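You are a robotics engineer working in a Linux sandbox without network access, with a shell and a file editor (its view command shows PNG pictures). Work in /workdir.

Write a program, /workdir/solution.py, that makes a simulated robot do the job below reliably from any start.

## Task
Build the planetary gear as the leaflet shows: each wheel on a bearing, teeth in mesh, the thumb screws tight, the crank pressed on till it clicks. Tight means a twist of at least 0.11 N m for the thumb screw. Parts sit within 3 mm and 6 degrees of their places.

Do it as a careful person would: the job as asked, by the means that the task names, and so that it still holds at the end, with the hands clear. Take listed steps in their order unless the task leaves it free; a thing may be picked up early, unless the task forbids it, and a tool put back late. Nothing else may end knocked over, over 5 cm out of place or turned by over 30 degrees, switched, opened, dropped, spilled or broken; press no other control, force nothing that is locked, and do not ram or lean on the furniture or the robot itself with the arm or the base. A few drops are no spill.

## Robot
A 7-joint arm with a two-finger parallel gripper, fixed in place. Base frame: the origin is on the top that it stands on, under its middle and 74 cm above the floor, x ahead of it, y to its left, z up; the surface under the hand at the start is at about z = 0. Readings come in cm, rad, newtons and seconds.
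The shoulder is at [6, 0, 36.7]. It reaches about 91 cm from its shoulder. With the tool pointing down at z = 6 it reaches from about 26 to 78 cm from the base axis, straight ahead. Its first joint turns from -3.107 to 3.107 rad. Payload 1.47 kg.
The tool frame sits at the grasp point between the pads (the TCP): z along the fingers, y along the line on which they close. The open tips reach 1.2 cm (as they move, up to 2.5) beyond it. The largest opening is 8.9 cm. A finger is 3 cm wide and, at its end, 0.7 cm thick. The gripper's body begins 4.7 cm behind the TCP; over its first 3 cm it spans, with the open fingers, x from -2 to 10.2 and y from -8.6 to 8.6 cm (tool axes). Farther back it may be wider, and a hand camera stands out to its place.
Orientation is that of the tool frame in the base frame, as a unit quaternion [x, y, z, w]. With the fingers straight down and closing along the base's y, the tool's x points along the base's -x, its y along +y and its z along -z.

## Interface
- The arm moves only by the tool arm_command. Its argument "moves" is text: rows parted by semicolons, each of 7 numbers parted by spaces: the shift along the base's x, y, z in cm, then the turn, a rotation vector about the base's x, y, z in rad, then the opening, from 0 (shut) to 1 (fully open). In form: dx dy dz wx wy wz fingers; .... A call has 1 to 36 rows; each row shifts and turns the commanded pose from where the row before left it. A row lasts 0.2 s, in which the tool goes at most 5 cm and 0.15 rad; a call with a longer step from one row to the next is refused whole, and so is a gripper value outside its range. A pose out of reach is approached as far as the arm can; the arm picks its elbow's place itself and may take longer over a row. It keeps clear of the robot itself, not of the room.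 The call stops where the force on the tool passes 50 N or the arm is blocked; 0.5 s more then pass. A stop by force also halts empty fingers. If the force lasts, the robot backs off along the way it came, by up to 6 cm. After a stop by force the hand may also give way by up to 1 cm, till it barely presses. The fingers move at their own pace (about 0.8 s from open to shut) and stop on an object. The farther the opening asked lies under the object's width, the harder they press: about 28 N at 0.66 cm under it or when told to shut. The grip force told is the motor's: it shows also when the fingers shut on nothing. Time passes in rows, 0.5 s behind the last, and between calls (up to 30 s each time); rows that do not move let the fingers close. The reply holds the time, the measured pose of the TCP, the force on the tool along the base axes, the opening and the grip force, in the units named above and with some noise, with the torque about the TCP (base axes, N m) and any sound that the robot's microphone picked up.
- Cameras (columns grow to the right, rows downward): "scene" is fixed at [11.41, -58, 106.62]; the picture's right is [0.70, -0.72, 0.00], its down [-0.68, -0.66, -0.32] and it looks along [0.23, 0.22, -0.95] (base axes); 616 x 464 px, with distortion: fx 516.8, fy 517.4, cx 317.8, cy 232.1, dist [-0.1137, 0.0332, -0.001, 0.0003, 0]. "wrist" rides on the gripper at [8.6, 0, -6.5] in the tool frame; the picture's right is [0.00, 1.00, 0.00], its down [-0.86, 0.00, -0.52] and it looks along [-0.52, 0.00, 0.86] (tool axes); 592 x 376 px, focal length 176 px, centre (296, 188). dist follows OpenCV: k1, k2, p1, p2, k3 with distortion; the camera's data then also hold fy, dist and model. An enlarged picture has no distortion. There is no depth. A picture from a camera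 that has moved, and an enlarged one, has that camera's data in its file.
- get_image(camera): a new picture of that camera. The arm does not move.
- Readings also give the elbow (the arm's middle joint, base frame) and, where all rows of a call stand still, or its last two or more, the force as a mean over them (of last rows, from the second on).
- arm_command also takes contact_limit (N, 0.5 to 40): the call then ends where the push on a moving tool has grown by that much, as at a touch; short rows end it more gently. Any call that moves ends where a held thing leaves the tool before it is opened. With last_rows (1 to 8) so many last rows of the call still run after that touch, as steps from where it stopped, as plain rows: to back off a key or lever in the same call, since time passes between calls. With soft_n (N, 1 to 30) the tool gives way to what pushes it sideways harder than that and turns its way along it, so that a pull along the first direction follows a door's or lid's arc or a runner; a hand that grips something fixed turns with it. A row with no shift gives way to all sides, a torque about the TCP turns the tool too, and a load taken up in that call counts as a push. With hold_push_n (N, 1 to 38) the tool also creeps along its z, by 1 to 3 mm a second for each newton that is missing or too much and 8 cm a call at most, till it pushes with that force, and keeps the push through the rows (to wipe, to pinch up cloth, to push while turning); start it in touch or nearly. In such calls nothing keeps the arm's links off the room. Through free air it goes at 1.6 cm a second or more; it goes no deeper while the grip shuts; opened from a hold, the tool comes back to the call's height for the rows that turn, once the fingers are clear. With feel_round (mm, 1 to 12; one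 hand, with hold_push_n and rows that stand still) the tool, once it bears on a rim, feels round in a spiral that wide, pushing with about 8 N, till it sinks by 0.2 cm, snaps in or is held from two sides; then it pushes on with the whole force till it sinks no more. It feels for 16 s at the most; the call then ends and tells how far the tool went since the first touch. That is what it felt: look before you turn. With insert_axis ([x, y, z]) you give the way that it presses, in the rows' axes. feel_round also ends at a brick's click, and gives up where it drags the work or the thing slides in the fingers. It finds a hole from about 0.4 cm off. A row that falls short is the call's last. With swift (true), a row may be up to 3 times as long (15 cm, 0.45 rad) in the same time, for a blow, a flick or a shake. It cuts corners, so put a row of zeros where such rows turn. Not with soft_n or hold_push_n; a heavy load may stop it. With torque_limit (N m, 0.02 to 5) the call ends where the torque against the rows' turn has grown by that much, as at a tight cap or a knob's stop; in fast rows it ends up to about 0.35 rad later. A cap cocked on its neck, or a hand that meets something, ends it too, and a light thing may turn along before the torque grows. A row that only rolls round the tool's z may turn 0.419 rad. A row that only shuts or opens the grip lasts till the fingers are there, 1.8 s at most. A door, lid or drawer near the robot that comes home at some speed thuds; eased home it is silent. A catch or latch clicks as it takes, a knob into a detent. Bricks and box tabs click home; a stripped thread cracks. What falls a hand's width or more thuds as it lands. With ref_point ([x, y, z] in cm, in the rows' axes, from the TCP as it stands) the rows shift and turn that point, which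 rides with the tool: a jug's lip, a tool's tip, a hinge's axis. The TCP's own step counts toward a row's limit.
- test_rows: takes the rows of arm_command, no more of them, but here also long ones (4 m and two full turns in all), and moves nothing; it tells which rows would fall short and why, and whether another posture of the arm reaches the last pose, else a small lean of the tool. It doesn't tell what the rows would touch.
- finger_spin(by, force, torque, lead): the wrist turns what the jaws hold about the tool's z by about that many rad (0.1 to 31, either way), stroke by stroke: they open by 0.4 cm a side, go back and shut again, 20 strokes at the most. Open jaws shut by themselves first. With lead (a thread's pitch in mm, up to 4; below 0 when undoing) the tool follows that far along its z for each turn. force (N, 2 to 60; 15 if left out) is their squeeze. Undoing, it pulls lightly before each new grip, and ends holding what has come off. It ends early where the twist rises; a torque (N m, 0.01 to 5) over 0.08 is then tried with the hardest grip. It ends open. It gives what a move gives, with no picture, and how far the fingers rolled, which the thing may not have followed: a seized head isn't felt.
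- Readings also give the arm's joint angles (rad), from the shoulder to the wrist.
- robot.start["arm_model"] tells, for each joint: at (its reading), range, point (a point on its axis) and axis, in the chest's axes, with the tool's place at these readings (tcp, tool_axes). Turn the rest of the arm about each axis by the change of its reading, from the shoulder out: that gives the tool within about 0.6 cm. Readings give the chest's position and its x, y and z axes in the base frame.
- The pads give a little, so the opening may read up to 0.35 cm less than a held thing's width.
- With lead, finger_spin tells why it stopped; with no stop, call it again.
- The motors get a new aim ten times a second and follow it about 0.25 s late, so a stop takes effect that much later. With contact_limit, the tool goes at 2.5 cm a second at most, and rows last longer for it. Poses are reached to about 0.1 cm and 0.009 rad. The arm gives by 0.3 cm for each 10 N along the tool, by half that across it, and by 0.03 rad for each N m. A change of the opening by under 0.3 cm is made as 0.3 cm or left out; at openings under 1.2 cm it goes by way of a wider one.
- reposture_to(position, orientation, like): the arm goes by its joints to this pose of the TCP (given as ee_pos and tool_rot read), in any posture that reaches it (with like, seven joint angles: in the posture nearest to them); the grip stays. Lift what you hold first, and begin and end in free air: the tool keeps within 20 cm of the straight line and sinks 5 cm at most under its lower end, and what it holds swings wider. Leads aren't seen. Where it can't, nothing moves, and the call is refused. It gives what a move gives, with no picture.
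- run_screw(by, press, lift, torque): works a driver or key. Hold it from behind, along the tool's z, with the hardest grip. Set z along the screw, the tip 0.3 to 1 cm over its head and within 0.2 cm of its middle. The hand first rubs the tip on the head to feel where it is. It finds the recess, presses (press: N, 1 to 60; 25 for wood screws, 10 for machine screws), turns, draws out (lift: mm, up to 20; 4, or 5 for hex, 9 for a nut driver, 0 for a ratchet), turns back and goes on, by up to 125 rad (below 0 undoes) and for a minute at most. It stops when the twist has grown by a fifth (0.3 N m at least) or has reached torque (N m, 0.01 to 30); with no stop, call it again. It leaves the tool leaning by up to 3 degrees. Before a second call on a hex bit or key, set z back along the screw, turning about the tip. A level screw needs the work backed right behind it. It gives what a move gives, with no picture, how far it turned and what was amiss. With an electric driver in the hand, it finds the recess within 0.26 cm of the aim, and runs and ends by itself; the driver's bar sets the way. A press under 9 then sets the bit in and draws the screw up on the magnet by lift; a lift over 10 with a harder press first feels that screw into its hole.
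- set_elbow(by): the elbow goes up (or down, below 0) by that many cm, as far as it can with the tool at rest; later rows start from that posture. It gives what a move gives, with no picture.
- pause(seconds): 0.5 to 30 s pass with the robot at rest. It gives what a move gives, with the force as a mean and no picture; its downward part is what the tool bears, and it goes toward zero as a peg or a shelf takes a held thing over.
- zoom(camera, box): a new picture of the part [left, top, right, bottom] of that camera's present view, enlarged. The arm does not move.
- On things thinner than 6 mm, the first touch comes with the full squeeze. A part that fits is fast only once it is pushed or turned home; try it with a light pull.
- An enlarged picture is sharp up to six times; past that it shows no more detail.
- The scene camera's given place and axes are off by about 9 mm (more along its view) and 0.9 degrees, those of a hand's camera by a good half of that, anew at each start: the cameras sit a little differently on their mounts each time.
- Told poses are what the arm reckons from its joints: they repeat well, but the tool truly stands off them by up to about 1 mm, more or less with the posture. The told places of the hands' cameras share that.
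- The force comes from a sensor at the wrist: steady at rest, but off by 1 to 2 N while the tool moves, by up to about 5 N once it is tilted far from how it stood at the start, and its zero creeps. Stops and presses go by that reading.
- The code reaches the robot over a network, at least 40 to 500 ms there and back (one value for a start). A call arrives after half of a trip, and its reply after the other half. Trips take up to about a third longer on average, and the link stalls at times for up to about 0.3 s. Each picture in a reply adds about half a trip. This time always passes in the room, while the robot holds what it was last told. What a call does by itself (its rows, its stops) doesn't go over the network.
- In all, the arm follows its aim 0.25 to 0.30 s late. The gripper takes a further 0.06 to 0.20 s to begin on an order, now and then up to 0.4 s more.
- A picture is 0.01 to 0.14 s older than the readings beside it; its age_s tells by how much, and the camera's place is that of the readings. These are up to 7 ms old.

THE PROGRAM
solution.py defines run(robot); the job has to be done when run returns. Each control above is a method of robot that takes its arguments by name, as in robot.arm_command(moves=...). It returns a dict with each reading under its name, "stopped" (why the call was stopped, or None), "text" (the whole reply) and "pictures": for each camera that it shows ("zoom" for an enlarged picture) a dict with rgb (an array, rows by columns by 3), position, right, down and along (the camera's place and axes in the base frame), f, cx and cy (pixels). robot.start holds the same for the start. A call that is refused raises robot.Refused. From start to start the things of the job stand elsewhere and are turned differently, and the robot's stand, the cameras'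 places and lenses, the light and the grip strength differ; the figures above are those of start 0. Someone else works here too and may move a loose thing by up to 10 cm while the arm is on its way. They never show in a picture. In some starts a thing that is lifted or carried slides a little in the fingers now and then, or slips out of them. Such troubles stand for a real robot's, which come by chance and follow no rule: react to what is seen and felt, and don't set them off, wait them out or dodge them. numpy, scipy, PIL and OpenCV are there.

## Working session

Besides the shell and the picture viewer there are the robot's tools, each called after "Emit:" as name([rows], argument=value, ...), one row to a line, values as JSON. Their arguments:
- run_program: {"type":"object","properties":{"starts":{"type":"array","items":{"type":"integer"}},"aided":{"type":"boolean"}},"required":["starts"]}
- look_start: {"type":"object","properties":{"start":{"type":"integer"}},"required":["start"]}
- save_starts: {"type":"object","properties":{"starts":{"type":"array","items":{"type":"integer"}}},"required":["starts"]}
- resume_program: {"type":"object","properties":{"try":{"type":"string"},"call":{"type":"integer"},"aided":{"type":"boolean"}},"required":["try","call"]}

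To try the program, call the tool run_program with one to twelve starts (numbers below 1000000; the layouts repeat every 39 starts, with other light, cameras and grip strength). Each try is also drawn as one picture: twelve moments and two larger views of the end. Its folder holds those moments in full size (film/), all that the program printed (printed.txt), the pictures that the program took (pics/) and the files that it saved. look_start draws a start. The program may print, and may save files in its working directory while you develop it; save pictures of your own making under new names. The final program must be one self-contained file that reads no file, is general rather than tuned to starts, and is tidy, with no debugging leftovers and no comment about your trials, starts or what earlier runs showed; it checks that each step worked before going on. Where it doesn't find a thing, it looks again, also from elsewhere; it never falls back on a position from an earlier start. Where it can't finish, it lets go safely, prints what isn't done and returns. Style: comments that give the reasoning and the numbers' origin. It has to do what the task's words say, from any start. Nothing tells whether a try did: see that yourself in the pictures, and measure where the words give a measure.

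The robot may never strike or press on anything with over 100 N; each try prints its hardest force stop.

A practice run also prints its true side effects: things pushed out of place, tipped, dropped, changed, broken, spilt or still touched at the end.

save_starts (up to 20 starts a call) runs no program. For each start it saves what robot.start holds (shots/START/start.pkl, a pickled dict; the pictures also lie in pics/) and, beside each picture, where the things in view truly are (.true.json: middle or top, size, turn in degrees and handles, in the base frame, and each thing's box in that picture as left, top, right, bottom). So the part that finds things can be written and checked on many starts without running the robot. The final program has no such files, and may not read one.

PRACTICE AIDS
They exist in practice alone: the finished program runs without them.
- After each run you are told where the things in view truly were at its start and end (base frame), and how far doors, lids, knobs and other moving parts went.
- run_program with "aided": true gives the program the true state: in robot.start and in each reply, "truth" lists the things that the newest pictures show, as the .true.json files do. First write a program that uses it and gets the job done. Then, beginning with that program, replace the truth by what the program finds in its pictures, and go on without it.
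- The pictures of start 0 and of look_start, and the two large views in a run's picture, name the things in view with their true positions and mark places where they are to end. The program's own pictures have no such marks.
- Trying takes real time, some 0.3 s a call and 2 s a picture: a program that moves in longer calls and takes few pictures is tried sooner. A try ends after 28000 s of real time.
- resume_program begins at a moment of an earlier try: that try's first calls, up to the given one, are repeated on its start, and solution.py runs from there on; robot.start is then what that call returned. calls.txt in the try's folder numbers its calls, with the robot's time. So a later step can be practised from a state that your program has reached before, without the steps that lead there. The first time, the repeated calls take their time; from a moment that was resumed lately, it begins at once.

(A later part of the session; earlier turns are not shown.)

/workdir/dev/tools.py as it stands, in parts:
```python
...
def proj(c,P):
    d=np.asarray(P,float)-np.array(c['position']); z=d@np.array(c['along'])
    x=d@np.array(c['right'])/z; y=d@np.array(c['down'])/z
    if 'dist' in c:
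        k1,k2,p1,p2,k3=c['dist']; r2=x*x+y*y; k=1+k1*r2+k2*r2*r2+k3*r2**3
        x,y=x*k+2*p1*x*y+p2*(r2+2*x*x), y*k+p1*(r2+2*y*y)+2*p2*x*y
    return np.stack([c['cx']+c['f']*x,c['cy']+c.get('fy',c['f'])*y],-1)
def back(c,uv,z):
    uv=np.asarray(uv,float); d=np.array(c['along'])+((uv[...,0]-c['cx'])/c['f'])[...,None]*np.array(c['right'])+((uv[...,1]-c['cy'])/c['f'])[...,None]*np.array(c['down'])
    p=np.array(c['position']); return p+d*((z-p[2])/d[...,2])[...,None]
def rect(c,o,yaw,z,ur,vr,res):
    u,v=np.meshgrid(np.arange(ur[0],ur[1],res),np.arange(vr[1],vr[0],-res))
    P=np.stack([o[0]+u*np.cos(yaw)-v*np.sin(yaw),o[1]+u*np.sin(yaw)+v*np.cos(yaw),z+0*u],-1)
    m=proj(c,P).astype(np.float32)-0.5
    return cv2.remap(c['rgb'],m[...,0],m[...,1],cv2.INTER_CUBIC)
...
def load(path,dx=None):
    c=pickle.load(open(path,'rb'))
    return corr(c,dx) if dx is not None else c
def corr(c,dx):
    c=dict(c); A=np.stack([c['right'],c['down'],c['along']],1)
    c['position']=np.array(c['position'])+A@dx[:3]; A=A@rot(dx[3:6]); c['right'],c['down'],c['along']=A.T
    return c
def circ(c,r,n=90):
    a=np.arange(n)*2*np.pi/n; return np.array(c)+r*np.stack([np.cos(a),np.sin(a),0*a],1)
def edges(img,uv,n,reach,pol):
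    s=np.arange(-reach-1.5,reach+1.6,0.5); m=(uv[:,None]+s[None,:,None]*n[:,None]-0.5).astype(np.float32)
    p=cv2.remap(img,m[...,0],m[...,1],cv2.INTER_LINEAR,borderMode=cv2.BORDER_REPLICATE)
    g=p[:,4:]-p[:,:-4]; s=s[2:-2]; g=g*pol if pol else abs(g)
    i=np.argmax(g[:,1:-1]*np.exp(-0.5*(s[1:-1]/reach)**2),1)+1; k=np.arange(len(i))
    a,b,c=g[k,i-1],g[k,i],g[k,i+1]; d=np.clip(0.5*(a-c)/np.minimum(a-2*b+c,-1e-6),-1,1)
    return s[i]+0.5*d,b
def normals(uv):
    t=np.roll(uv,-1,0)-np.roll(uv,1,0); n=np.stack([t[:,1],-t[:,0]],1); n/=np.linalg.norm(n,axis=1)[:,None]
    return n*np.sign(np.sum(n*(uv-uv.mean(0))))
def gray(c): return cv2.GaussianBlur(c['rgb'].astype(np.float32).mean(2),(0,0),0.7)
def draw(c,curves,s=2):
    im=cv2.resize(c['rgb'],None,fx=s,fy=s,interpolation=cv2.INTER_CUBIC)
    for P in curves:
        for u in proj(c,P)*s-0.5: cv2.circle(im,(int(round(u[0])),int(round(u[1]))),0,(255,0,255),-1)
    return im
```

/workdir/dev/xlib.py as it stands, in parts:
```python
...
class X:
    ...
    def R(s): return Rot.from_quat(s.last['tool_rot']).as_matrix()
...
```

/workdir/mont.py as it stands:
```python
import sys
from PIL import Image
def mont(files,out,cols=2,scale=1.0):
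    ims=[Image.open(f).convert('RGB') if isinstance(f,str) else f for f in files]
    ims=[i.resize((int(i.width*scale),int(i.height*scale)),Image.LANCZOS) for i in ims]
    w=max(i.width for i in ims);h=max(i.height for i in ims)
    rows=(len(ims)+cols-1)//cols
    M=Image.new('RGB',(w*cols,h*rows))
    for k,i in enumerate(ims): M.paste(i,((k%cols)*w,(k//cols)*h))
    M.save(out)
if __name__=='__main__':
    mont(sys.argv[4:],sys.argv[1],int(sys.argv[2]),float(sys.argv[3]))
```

```bash
cd /workdir; cat > dev/cal0.py <<'EOF'
import sys; sys.path.insert(0,'dev'); from tools import *
from mont import mont
np.set_printoptions(suppress=True,linewidth=150,precision=4)
mode=sys.argv[1]
a=np.arctan2(0.5175,0.8557)
M=np.array([[0,1,0],[-np.cos(a),0,-np.sin(a)],[-np.sin(a),0,np.cos(a)]]).T
def fix(c):
    if mode=='ee':
        A=c['R']@M; c['right'],c['down'],c['along']=A.T; c['position']=c['ee']+c['R']@[8.63,0,-6.44]
    if mode=='mix':
        A=np.stack([c['right'],c['down'],c['along']],1); c['position']=c['ee']+A@M.T@[8.63,0,-6.44]
    return c
V=[fix(load(f'runs/004_start0/cal{k}.pkl')) for k in range(8)]
obs={0:[(183,233),(341,325),(367,146)],1:[(847-592,131),(814-592,311),(994-592,265)],5:[(1362-1184,172),(1529-1184,288),(1549-1184,82)]}
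def pins(x,r=3.6): 
    a=x[9]+np.radians([90,210,330]); return np.stack([x[6]+r*np.cos(a),x[7]+r*np.sin(a),x[8]+0*a],1)
x0=np.r_[np.zeros(6),40,-29,6,-np.pi/4]
f=lambda x:np.r_[np.concatenate([(proj(corr(V[k],x),pins(x))-obs[k]).ravel() for k in obs]),x[:3]/0.5,x[3:6]/0.01]
r=least_squares(f,x0); x=r.x; print(x,np.abs(r.fun).max())
# geometry: hole radius, ring z, outer r, inner r, pin circle, ring height
x=np.r_[x,0.22,2.3,6.3,5.75,3.6,0.15]
G=[gray(c) for c in V]
def curves(x,c):
    out=[]
    for p in pins(x,x[14]): out.append((circ(p,x[10],24),1))
    P=circ([x[6],x[7],x[11]],x[12],120); cp=c['position']; near=((P-[x[6],x[7],0])[:,:2]*(cp-P)[:,:2]).sum(1)>0
    P[near,2]-=x[15]; out.append((P,-1))
    P=circ([x[6],x[7],x[11]],x[13],120); out.append((P,1))
    return out
for reach in [14,10,6,4,3,2,2]:
    O=[]
    for c,g in zip(V,G):
        o=[]
        for j,(P,pol) in enumerate(curves(x,c)):
            uv=proj(corr(c,x),P); n=normals(uv); d,s=edges(g,uv,n,reach if j>2 else min(reach,4),pol)
            w=(s>8)*1.0*(uv[:,1]>3)*(uv[:,1]<373)
            o.append((uv+d[:,None]*n,n,w))
        O.append(o)
    def res(x): return [np.concatenate([((proj(corr(c,x),P)-t)*n).sum(1)*w for (P,_),(t,n,w) in zip(curves(x,c),o)]) for c,o in zip(V,O)]
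    r=least_squares(lambda x:np.concatenate(res(x)),x,loss='cauchy',f_scale=max(0.5,reach/4),x_scale=np.r_[1,1,1,.05,.05,.05,1,1,1,.1,np.ones(6)]); x=r.x
print(x,r.cost); print([np.median(np.abs(v[v!=0])).round(2) for v in res(x)]); print([np.median(np.abs(v[:72][v[:72]!=0])).round(2) for v in res(x)])
np.save('dev/x0_'+mode+'.npy',x)
mont([Image.fromarray(draw(corr(V[k],x),[P for P,_ in curves(x,V[k])],1.5)) for k in (2,3,4,6)],'v/a.png')
EOF
for m in ee mix cam; do python3 dev/cal0.py $m; done
```

```text
[  0.1757   0.0307  -0.8718  -0.0002  -0.0058  -0.0027  39.8584 -28.9042   6.7158  -0.784 ] 1.743673336158584
[  0.3689  -0.0048  -0.8428   0.0003  -0.0202   0.0224  39.8729 -28.9145   6.7051  -0.8146   0.2481   3.0831   6.3913   5.7997   3.6031   0.0251] 180.63145249514818
[np.float64(0.4), np.float64(0.26), np.float64(0.34), np.float64(0.35), np.float64(0.35), np.float64(0.52), np.float64(0.35), np.float64(0.29)]
[np.float64(0.47), np.float64(0.47), np.float64(0.83), np.float64(0.63), np.float64(0.22), np.float64(1.69), np.float64(0.96), np.float64(0.34)]
[  0.1874   0.0157  -0.8539  -0.0009  -0.0067   0.0008  39.867  -28.9036   6.6985  -0.7859] 1.7078678477061917
[  0.1985  -0.0102  -0.8566   0.      -0.0078   0.0023  39.8846 -28.9126   6.6912  -0.7896   0.2486   3.0508   6.4038   5.8122   3.6075   0.0491] 171.60692414924773
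[np.float64(0.34), np.float64(0.35), np.float64(0.49), np.float64(0.26), np.float64(0.28), np.float64(0.42), np.float64(0.5), np.float64(0.29)]
[np.float64(0.45), np.float64(0.52), np.float64(0.92), np.float64(0.55), np.float64(0.2), np.float64(0.42), np.float64(0.63), np.float64(0.31)]
[  0.1675  -0.011   -0.7685  -0.0011  -0.007    0.0014  39.8794 -28.8049   6.6098  -0.7866] 1.5369521532043278
[  0.1819  -0.0181  -0.8177   0.0009  -0.0079   0.0052  39.9072 -28.8279   6.6359  -0.7921   0.2501   2.979    6.4115   5.8169   3.6061  -0.0199] 175.84648318327118
[np.float64(0.3), np.float64(0.33), np.float64(0.39), np.float64(0.28), np.float64(0.46), np.float64(0.63), np.float64(0.31), np.float64(0.29)]
[np.float64(0.29), np.float64(0.57), np.float64(0.69), np.float64(0.37), np.float64(0.45), np.float64(0.7), np.float64(0.36), np.float64(0.49)]
```

```bash
cd /workdir; cat > dev/geo1.py <<'EOF'
import sys; sys.path.insert(0,'dev'); from tools import *
from mont import mont
np.set_printoptions(suppress=True,linewidth=150,precision=3)
dx=np.load('dev/x0_cam.npy')
L=lambda n:load(f'runs/004_start0/{n}.pkl',dx)
def fitc(V,curves,x,reaches=(12,8,5,3,2,2),chan=gray,th=6):
    G=[chan(c) for c in V]
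    for reach in reaches:
        O=[]
        for c,g in zip(V,G):
            o=[]
            for P,pol in curves(x):
                uv=proj(c,P); n=normals(uv); d,s=edges(g,uv,n,reach,pol); o.append((uv+d[:,None]*n,n,(s>th)*1.0))
            O.append(o)
        res=lambda x:np.concatenate([((proj(c,P)-t)*n).sum(1)*w for c,o in zip(V,O) for (P,_),(t,n,w) in zip(curves(x),o)])
        r=least_squares(res,x,loss='cauchy',f_scale=max(0.5,reach/4)); x=r.x
    print(x,np.median(abs(r.fun))); return x
def tri(V,uvs):
    r=least_squares(lambda p:np.concatenate([proj(c,p)-u for c,u in zip(V,uvs)]),back(V[0],uvs[0],2.0)); return r.x,abs(r.fun).max()
if __name__=='__main__':
    V=[L('bear0'),L('bear1')]; p,_=tri(V,[(895-592,608-376),(1469-1184,580-376)]); print('bearing',p,_)
    x=fitc(V,lambda x:[(circ(x[:3],x[3],60),1),(circ(x[:3],x[4],60),-1)],np.r_[p,0.95,0.6],(6,4,3,2))
    V=[L('plan0'),L('plan1')]; p,_=tri(V,[(298,982-752),(878-592,968-752)]); print('planet',p,_)
    x=fitc(V,lambda x:[(circ(x[:3],x[3],60),1),(circ(x[:3],x[4],60),-1)],np.r_[p,0.68,1.42],(6,4,3,2))
    ims=[rect(V[0],x[:2],0,x[2],(-2.5,2.5),(-2.5,2.5),0.01)]
    V=[L('carr0'),L('carr1')]
    for a,b in [((852-592,207),(1461-1184,180)),((790-592,61),(1326-1184,184)),((982-592,226),(1528-1184,64)),((783-592,313),(1528-1184,276))]:
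        print('carr',tri(V,[a,b]))
    V=[L('rack0'),L('rack1')]
    for a,b in [((105,1283-1128),(743-592,1405-1128)),((293,1319-1128),(897-592,1338-1128)),((469,1356-1128),(1071-592,1261-1128))]: print('rack',tri(V,[a,b]))
    V=[L('sun0'),L('sun1')]; print('sun top',tri(V,[(1489-1184,1023-752),(256,1364-1128)]))
EOF
python3 dev/geo1.py
```

```text
bearing [ 17.592 -27.788   1.948] 0.6700702561411731
[ 17.575 -27.798   2.052   0.914   0.605] 0.19178439089775
planet [ 29.783 -35.97    2.11 ] 1.4723508488435755
[ 29.763 -35.99    2.214   0.711   1.451] 0.17847439716054694
carr (array([ 61.481, -40.346,   1.645]), np.float64(0.40846334275749996))
carr (array([ 59.901, -38.451,   5.357]), np.float64(115.02905660396806))
carr (array([ 71.635, -50.371, -51.01 ]), np.float64(20.56441287167405))
carr (array([ 61.249, -40.211,   7.222]), np.float64(81.77669589423903))
rack (array([ 43.751, -52.049,   5.562]), np.float64(174.4884452581407))
rack (array([ 44.815, -52.154,   1.824]), np.float64(0.731059271217191))
rack (array([ 46.127, -51.847,  -4.341]), np.float64(176.93088127050453))
sun top (array([ 14.176, -35.05 ,   6.753]), np.float64(0.9808347573683704))
```

```bash
cd /workdir; cat > dev/geo2.py <<'EOF'
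import sys; sys.path.insert(0,'dev'); from geo1 import *
def grid(c,o,yaw,z,ur,vr,res,step=0.5):
    im=rect(c,o,yaw,z,ur,vr,res).copy(); ov=im.copy()
    for u in np.arange(np.ceil(ur[0]/step)*step,ur[1],step):
        X=int(round((u-ur[0])/res)); cv2.line(ov,(X,0),(X,im.shape[0]),(0,255,255) if abs(u)>1e-6 else (255,0,255))
    for v in np.arange(np.ceil(vr[0]/step)*step,vr[1],step):
        Y=int(round((vr[1]-v)/res)); cv2.line(ov,(0,Y),(im.shape[1],Y),(0,255,255) if abs(v)>1e-6 else (255,0,255))
    return Image.fromarray(cv2.addWeighted(im,0.75,ov,0.25,0))
if __name__=='__main__':
    V=[L('carr0'),L('carr1')]
    H=[tri(V,[a,b])[0] for a,b in [((790-592,61),(1528-1184,64)),((982-592,226),(1528-1184,276)),((783-592,313),(1326-1184,184))]]; print(H)
    c=np.mean(H,0); a=np.arctan2(*(H[0]-c)[1::-1])
    def cur(x): return [(circ(x[:3],x[4],60),1)]+[(circ(x[:3]+x[5]*np.array([np.cos(x[3]+k*2.0944),np.sin(x[3]+k*2.0944),0]),x[6],30),1) for k in range(3)]
    print('carrier'); x=fitc(V,cur,np.r_[c,a,0.88,3.6,0.33],(5,3,2,2))
    ims=[grid(V[0],x[:2],x[3],x[2],(-3.5,5),(-4.25,4.25),1/70)]
    V=[L('rack0'),L('rack1')]
    H=[tri(V,[a,b])[0] for a,b in [((469,1356-1128),(743-592,1405-1128)),((293,1319-1128),(897-592,1338-1128)),((105,1283-1128),(1071-592,1261-1128))]]; print(H)
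    print('rack'); x=fitc(V,lambda x:[(circ(x[3*k:3*k+3],x[9],30),1) for k in range(3)],np.r_[np.ravel(H),0.23],(3,2,2))
    V=[L('plan0')]; ims.append(grid(V[0],[29.763,-35.99],np.radians(113),2.214,(-2.5,2.5),(-2.5,2.5),1/120))
    V=[L('ring0'),L('ring1')]; ims.append(grid(V[1],[28.85,-12.28],-np.pi/4,2.4,(0,7),(-3.5,3.5),1/85))
    V=[L('scrb0')]; ims.append(grid(V[0],[25.77,-40.5],np.radians(138),1.72,(-2,2),(-2,2),1/150,0.25))
    V=[L('crank0'),L('crank1')]
    p,e=tri(V,[(720-592,1000-752),(1560-1184,806-752)]); print(p,e)
    ims.append(grid(V[0],[40,-55],np.radians(-45+36),1.75,(-5,4),(-5,4),1/66))
    ims.append(grid(V[1],[40,-55],np.radians(-45+36),1.75,(-5,4),(-5,4),1/66))
    mont(ims,'v/a.png',3)
EOF
python3 dev/geo2.py
```

```text
[array([ 61.132, -36.821,   1.566]), array([ 64.757, -41.874,   1.665]), array([ 58.547, -42.459,   1.669])]
carrier
[ 61.487 -40.396   1.666   1.669   1.042   3.604   0.409] 0.37122258233635874
[array([ 48.299, -55.754,   1.907]), array([ 44.815, -52.154,   1.824]), array([ 41.249, -48.58 ,   1.811])]
rack
[ 48.287 -55.744   1.953  44.774 -52.178   1.936  41.258 -48.609   1.921   0.271] 0.13853378064449573
[ 35.045 -53.725   1.135] 21.135713229775206
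```

View /workdir/v/a.png

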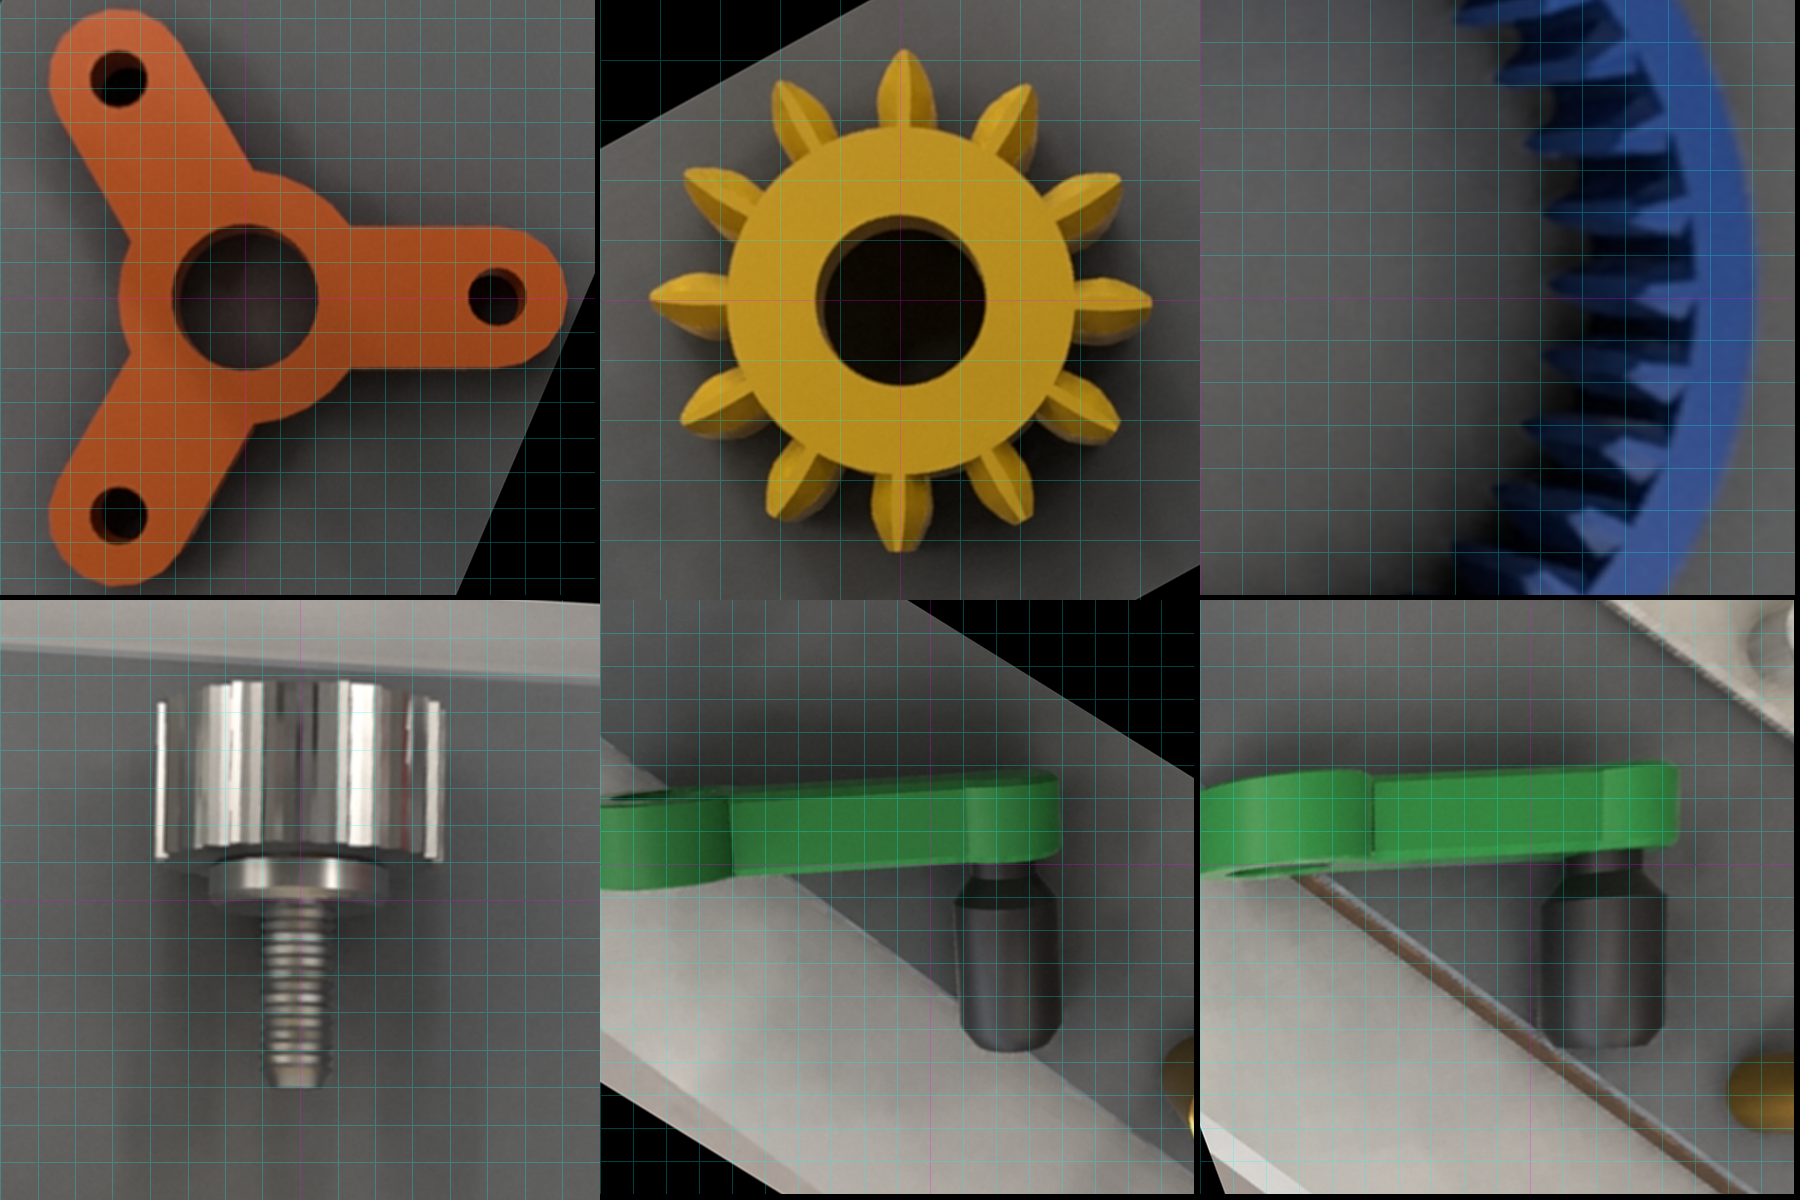

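```bash
cd /workdir; cat > dev/geo3.py <<'EOF'
import sys; sys.path.insert(0,'dev'); from tools import *
from mont import mont
def plane(c,o,a,b,ur,vr,res,step=1):
    u,v=np.meshgrid(np.arange(ur[0],ur[1],res),np.arange(vr[1],vr[0],-res))
    m=proj(c,o+u[...,None]*a+v[...,None]*b).astype(np.float32)-0.5
    im=cv2.remap(c['rgb'],m[...,0],m[...,1],cv2.INTER_CUBIC); im=(255*(im/255.)**0.6).astype(np.uint8); ov=im.copy()
    for u in np.arange(np.ceil(ur[0]/step)*step,ur[1],step):
        X=int(round((u-ur[0])/res)); cv2.line(ov,(X,0),(X,im.shape[0]),(0,255,255) if abs(u)%(5*step)>1e-6 else (255,0,255))
    for v in np.arange(np.ceil(vr[0]/step)*step,vr[1],step):
        Y=int(round((vr[1]-v)/res)); cv2.line(ov,(0,Y),(im.shape[1],Y),(0,255,255) if abs(v)%(5*step)>1e-6 else (255,0,255))
    return Image.fromarray(cv2.addWeighted(im,0.7,ov,0.3,0))
if __name__=='__main__':
    ims=[]
    for n in ['gs0','gs2','gs3','gs5','gs6','gs7']:
        c=load(f'runs/003_start13/{n}.pkl'); R=c['R']
        if n in('gs6','gs7'): ims.append(plane(c,c['ee']-R[:,1]*(1.0 if n=='gs6' else 0)*np.sign(R[0,1]),R[:,0],-R[:,2],(-10,10) if n=='gs6' else (-12,12),(-4,12) if n=='gs6' else (-4,20),1/30 if n=='gs6' else 1/22))
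        else: ims.append(plane(c,c['ee']+R[:,0]*1.2,-R[:,1],-R[:,2],(-10,10),(-4,12),1/30))
    mont(ims,'v/a.png',3)
EOF
python3 dev/geo3.py
```

```text
(no output)
```

View /workdir/v/a.png

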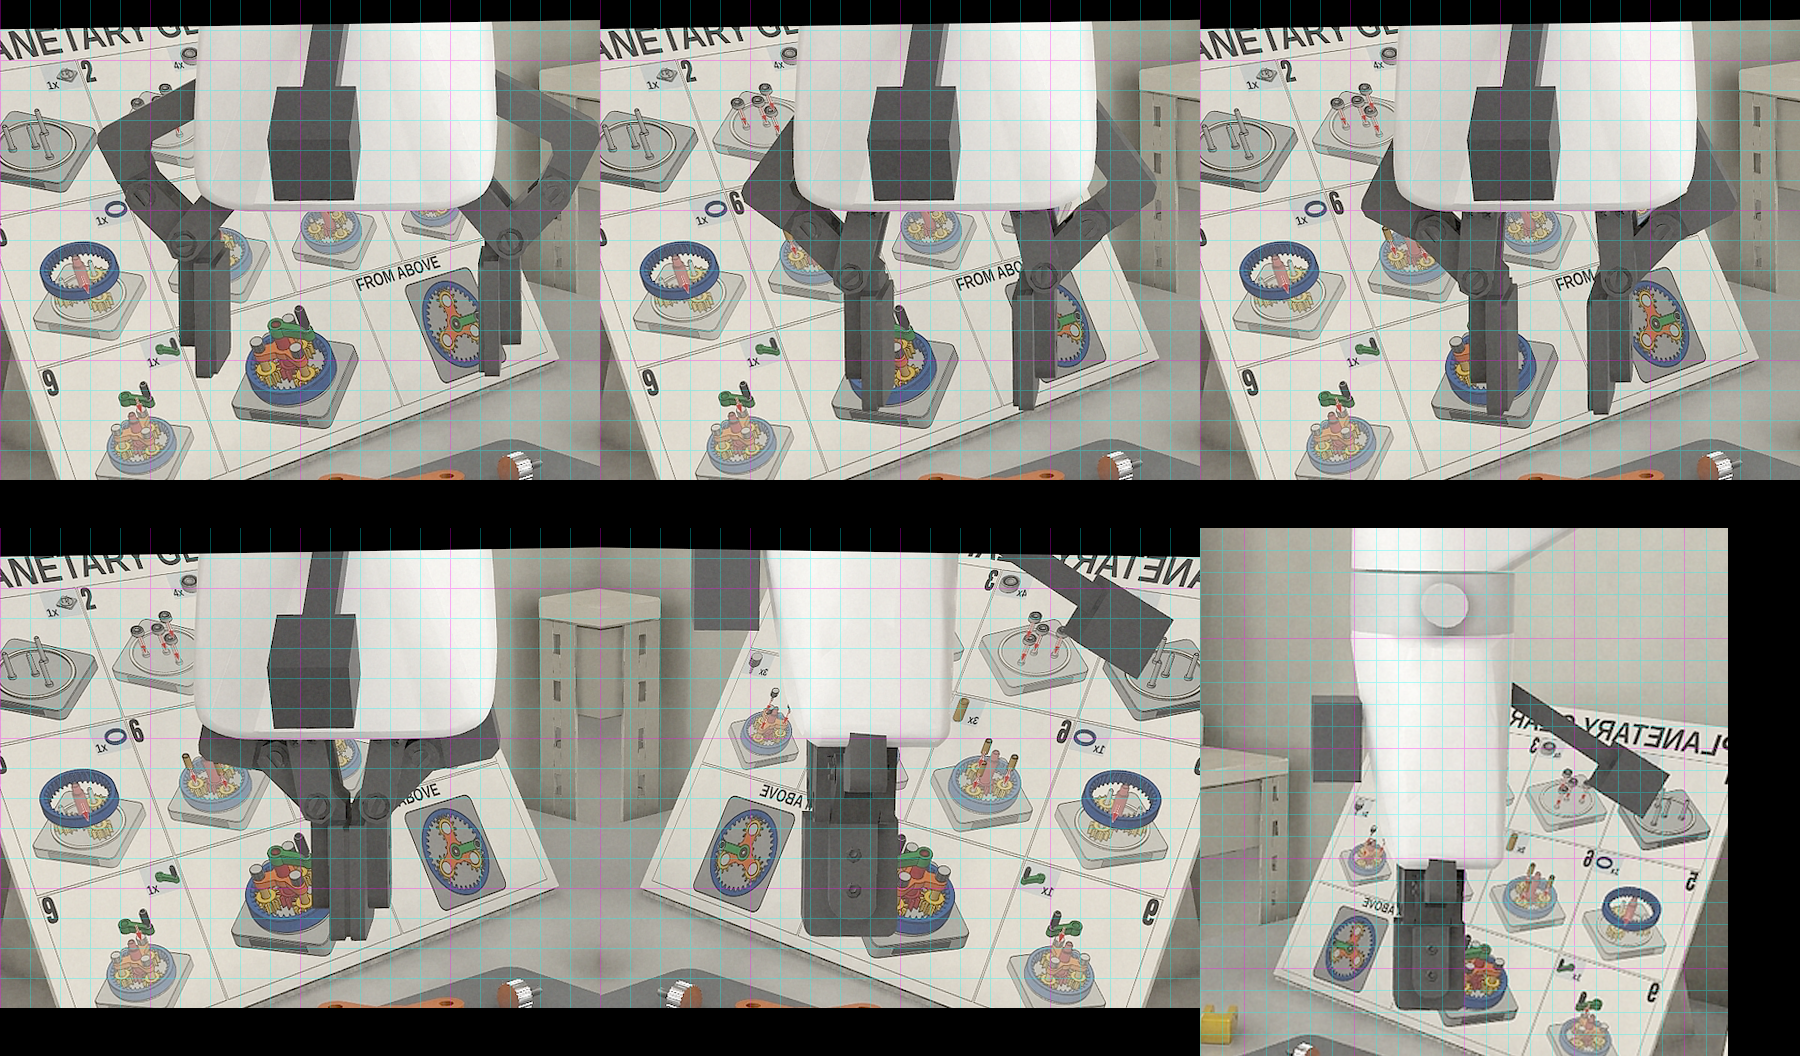

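```bash
cd /workdir; cat > dev/geo4.py <<'EOF'
import sys; sys.path.insert(0,'dev'); from tools import *
from mont import mont
np.set_printoptions(suppress=True,precision=2)
def und(c,uv):
    K=np.array([[c['f'],0,c['cx']],[0,c['fy'],c['cy']],[0,0,1]]); n=cv2.undistortPoints(np.array(uv,float)[:,None],K,np.array(c['dist'],float))[:,0]
    return n*c['f']+[c['cx'],c['cy']]
for s,uv in [(1,[(345,149),(528,236),(594,131),(388,29)]),(3,[(1621-1232,210),(1790-1232,295),(1844-1232,190),(1667-1232,87)]),(9,[(1665-1232,1165-928),(1756-1232,1325-928),(1848-1232,1195-928),(1760-1232,1074-928)])][:2]:
    c=pickle.load(open(f'shots/{s}/start.pkl','rb'))['pictures']['scene']; uv=und(c,uv)
    a,b=back(c,uv[:2],0.0); t=(b-a)/np.linalg.norm(b-a); n=np.array([-t[1],t[0],0])
    r=least_squares(lambda x:(proj({k:v for k,v in c.items() if k not in('dist','fy')},np.array([b,a])+x[0]*n+[0,0,x[1]])-uv[2:]).ravel(),[10,25]); print(s,np.linalg.norm(b-a),r.x,abs(r.fun).max())
ims=[]
for s in [0,2,3,5,9,12]:
    c=pickle.load(open(f'shots/{s}/start.pkl','rb'))['pictures']['scene']
    im=rect(c,[0,0],0,10,(-25,25),(-25,25),0.125).copy()
    for k in range(0,400,40): cv2.line(im,(k,0),(k,400),(0,255,255) if k!=200 else (255,0,0)); cv2.line(im,(0,k),(400,k),(0,255,255) if k!=200 else (255,0,0))
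    ims.append(Image.fromarray(im))
mont(ims,'v/a.png',3)
EOF
python3 dev/geo4.py
```

```text
1 45.54016695128978 [18.68 19.53] 6.1064543606663335
3 44.669865170922165 [19.12 21.01] 17.52243032243385
```

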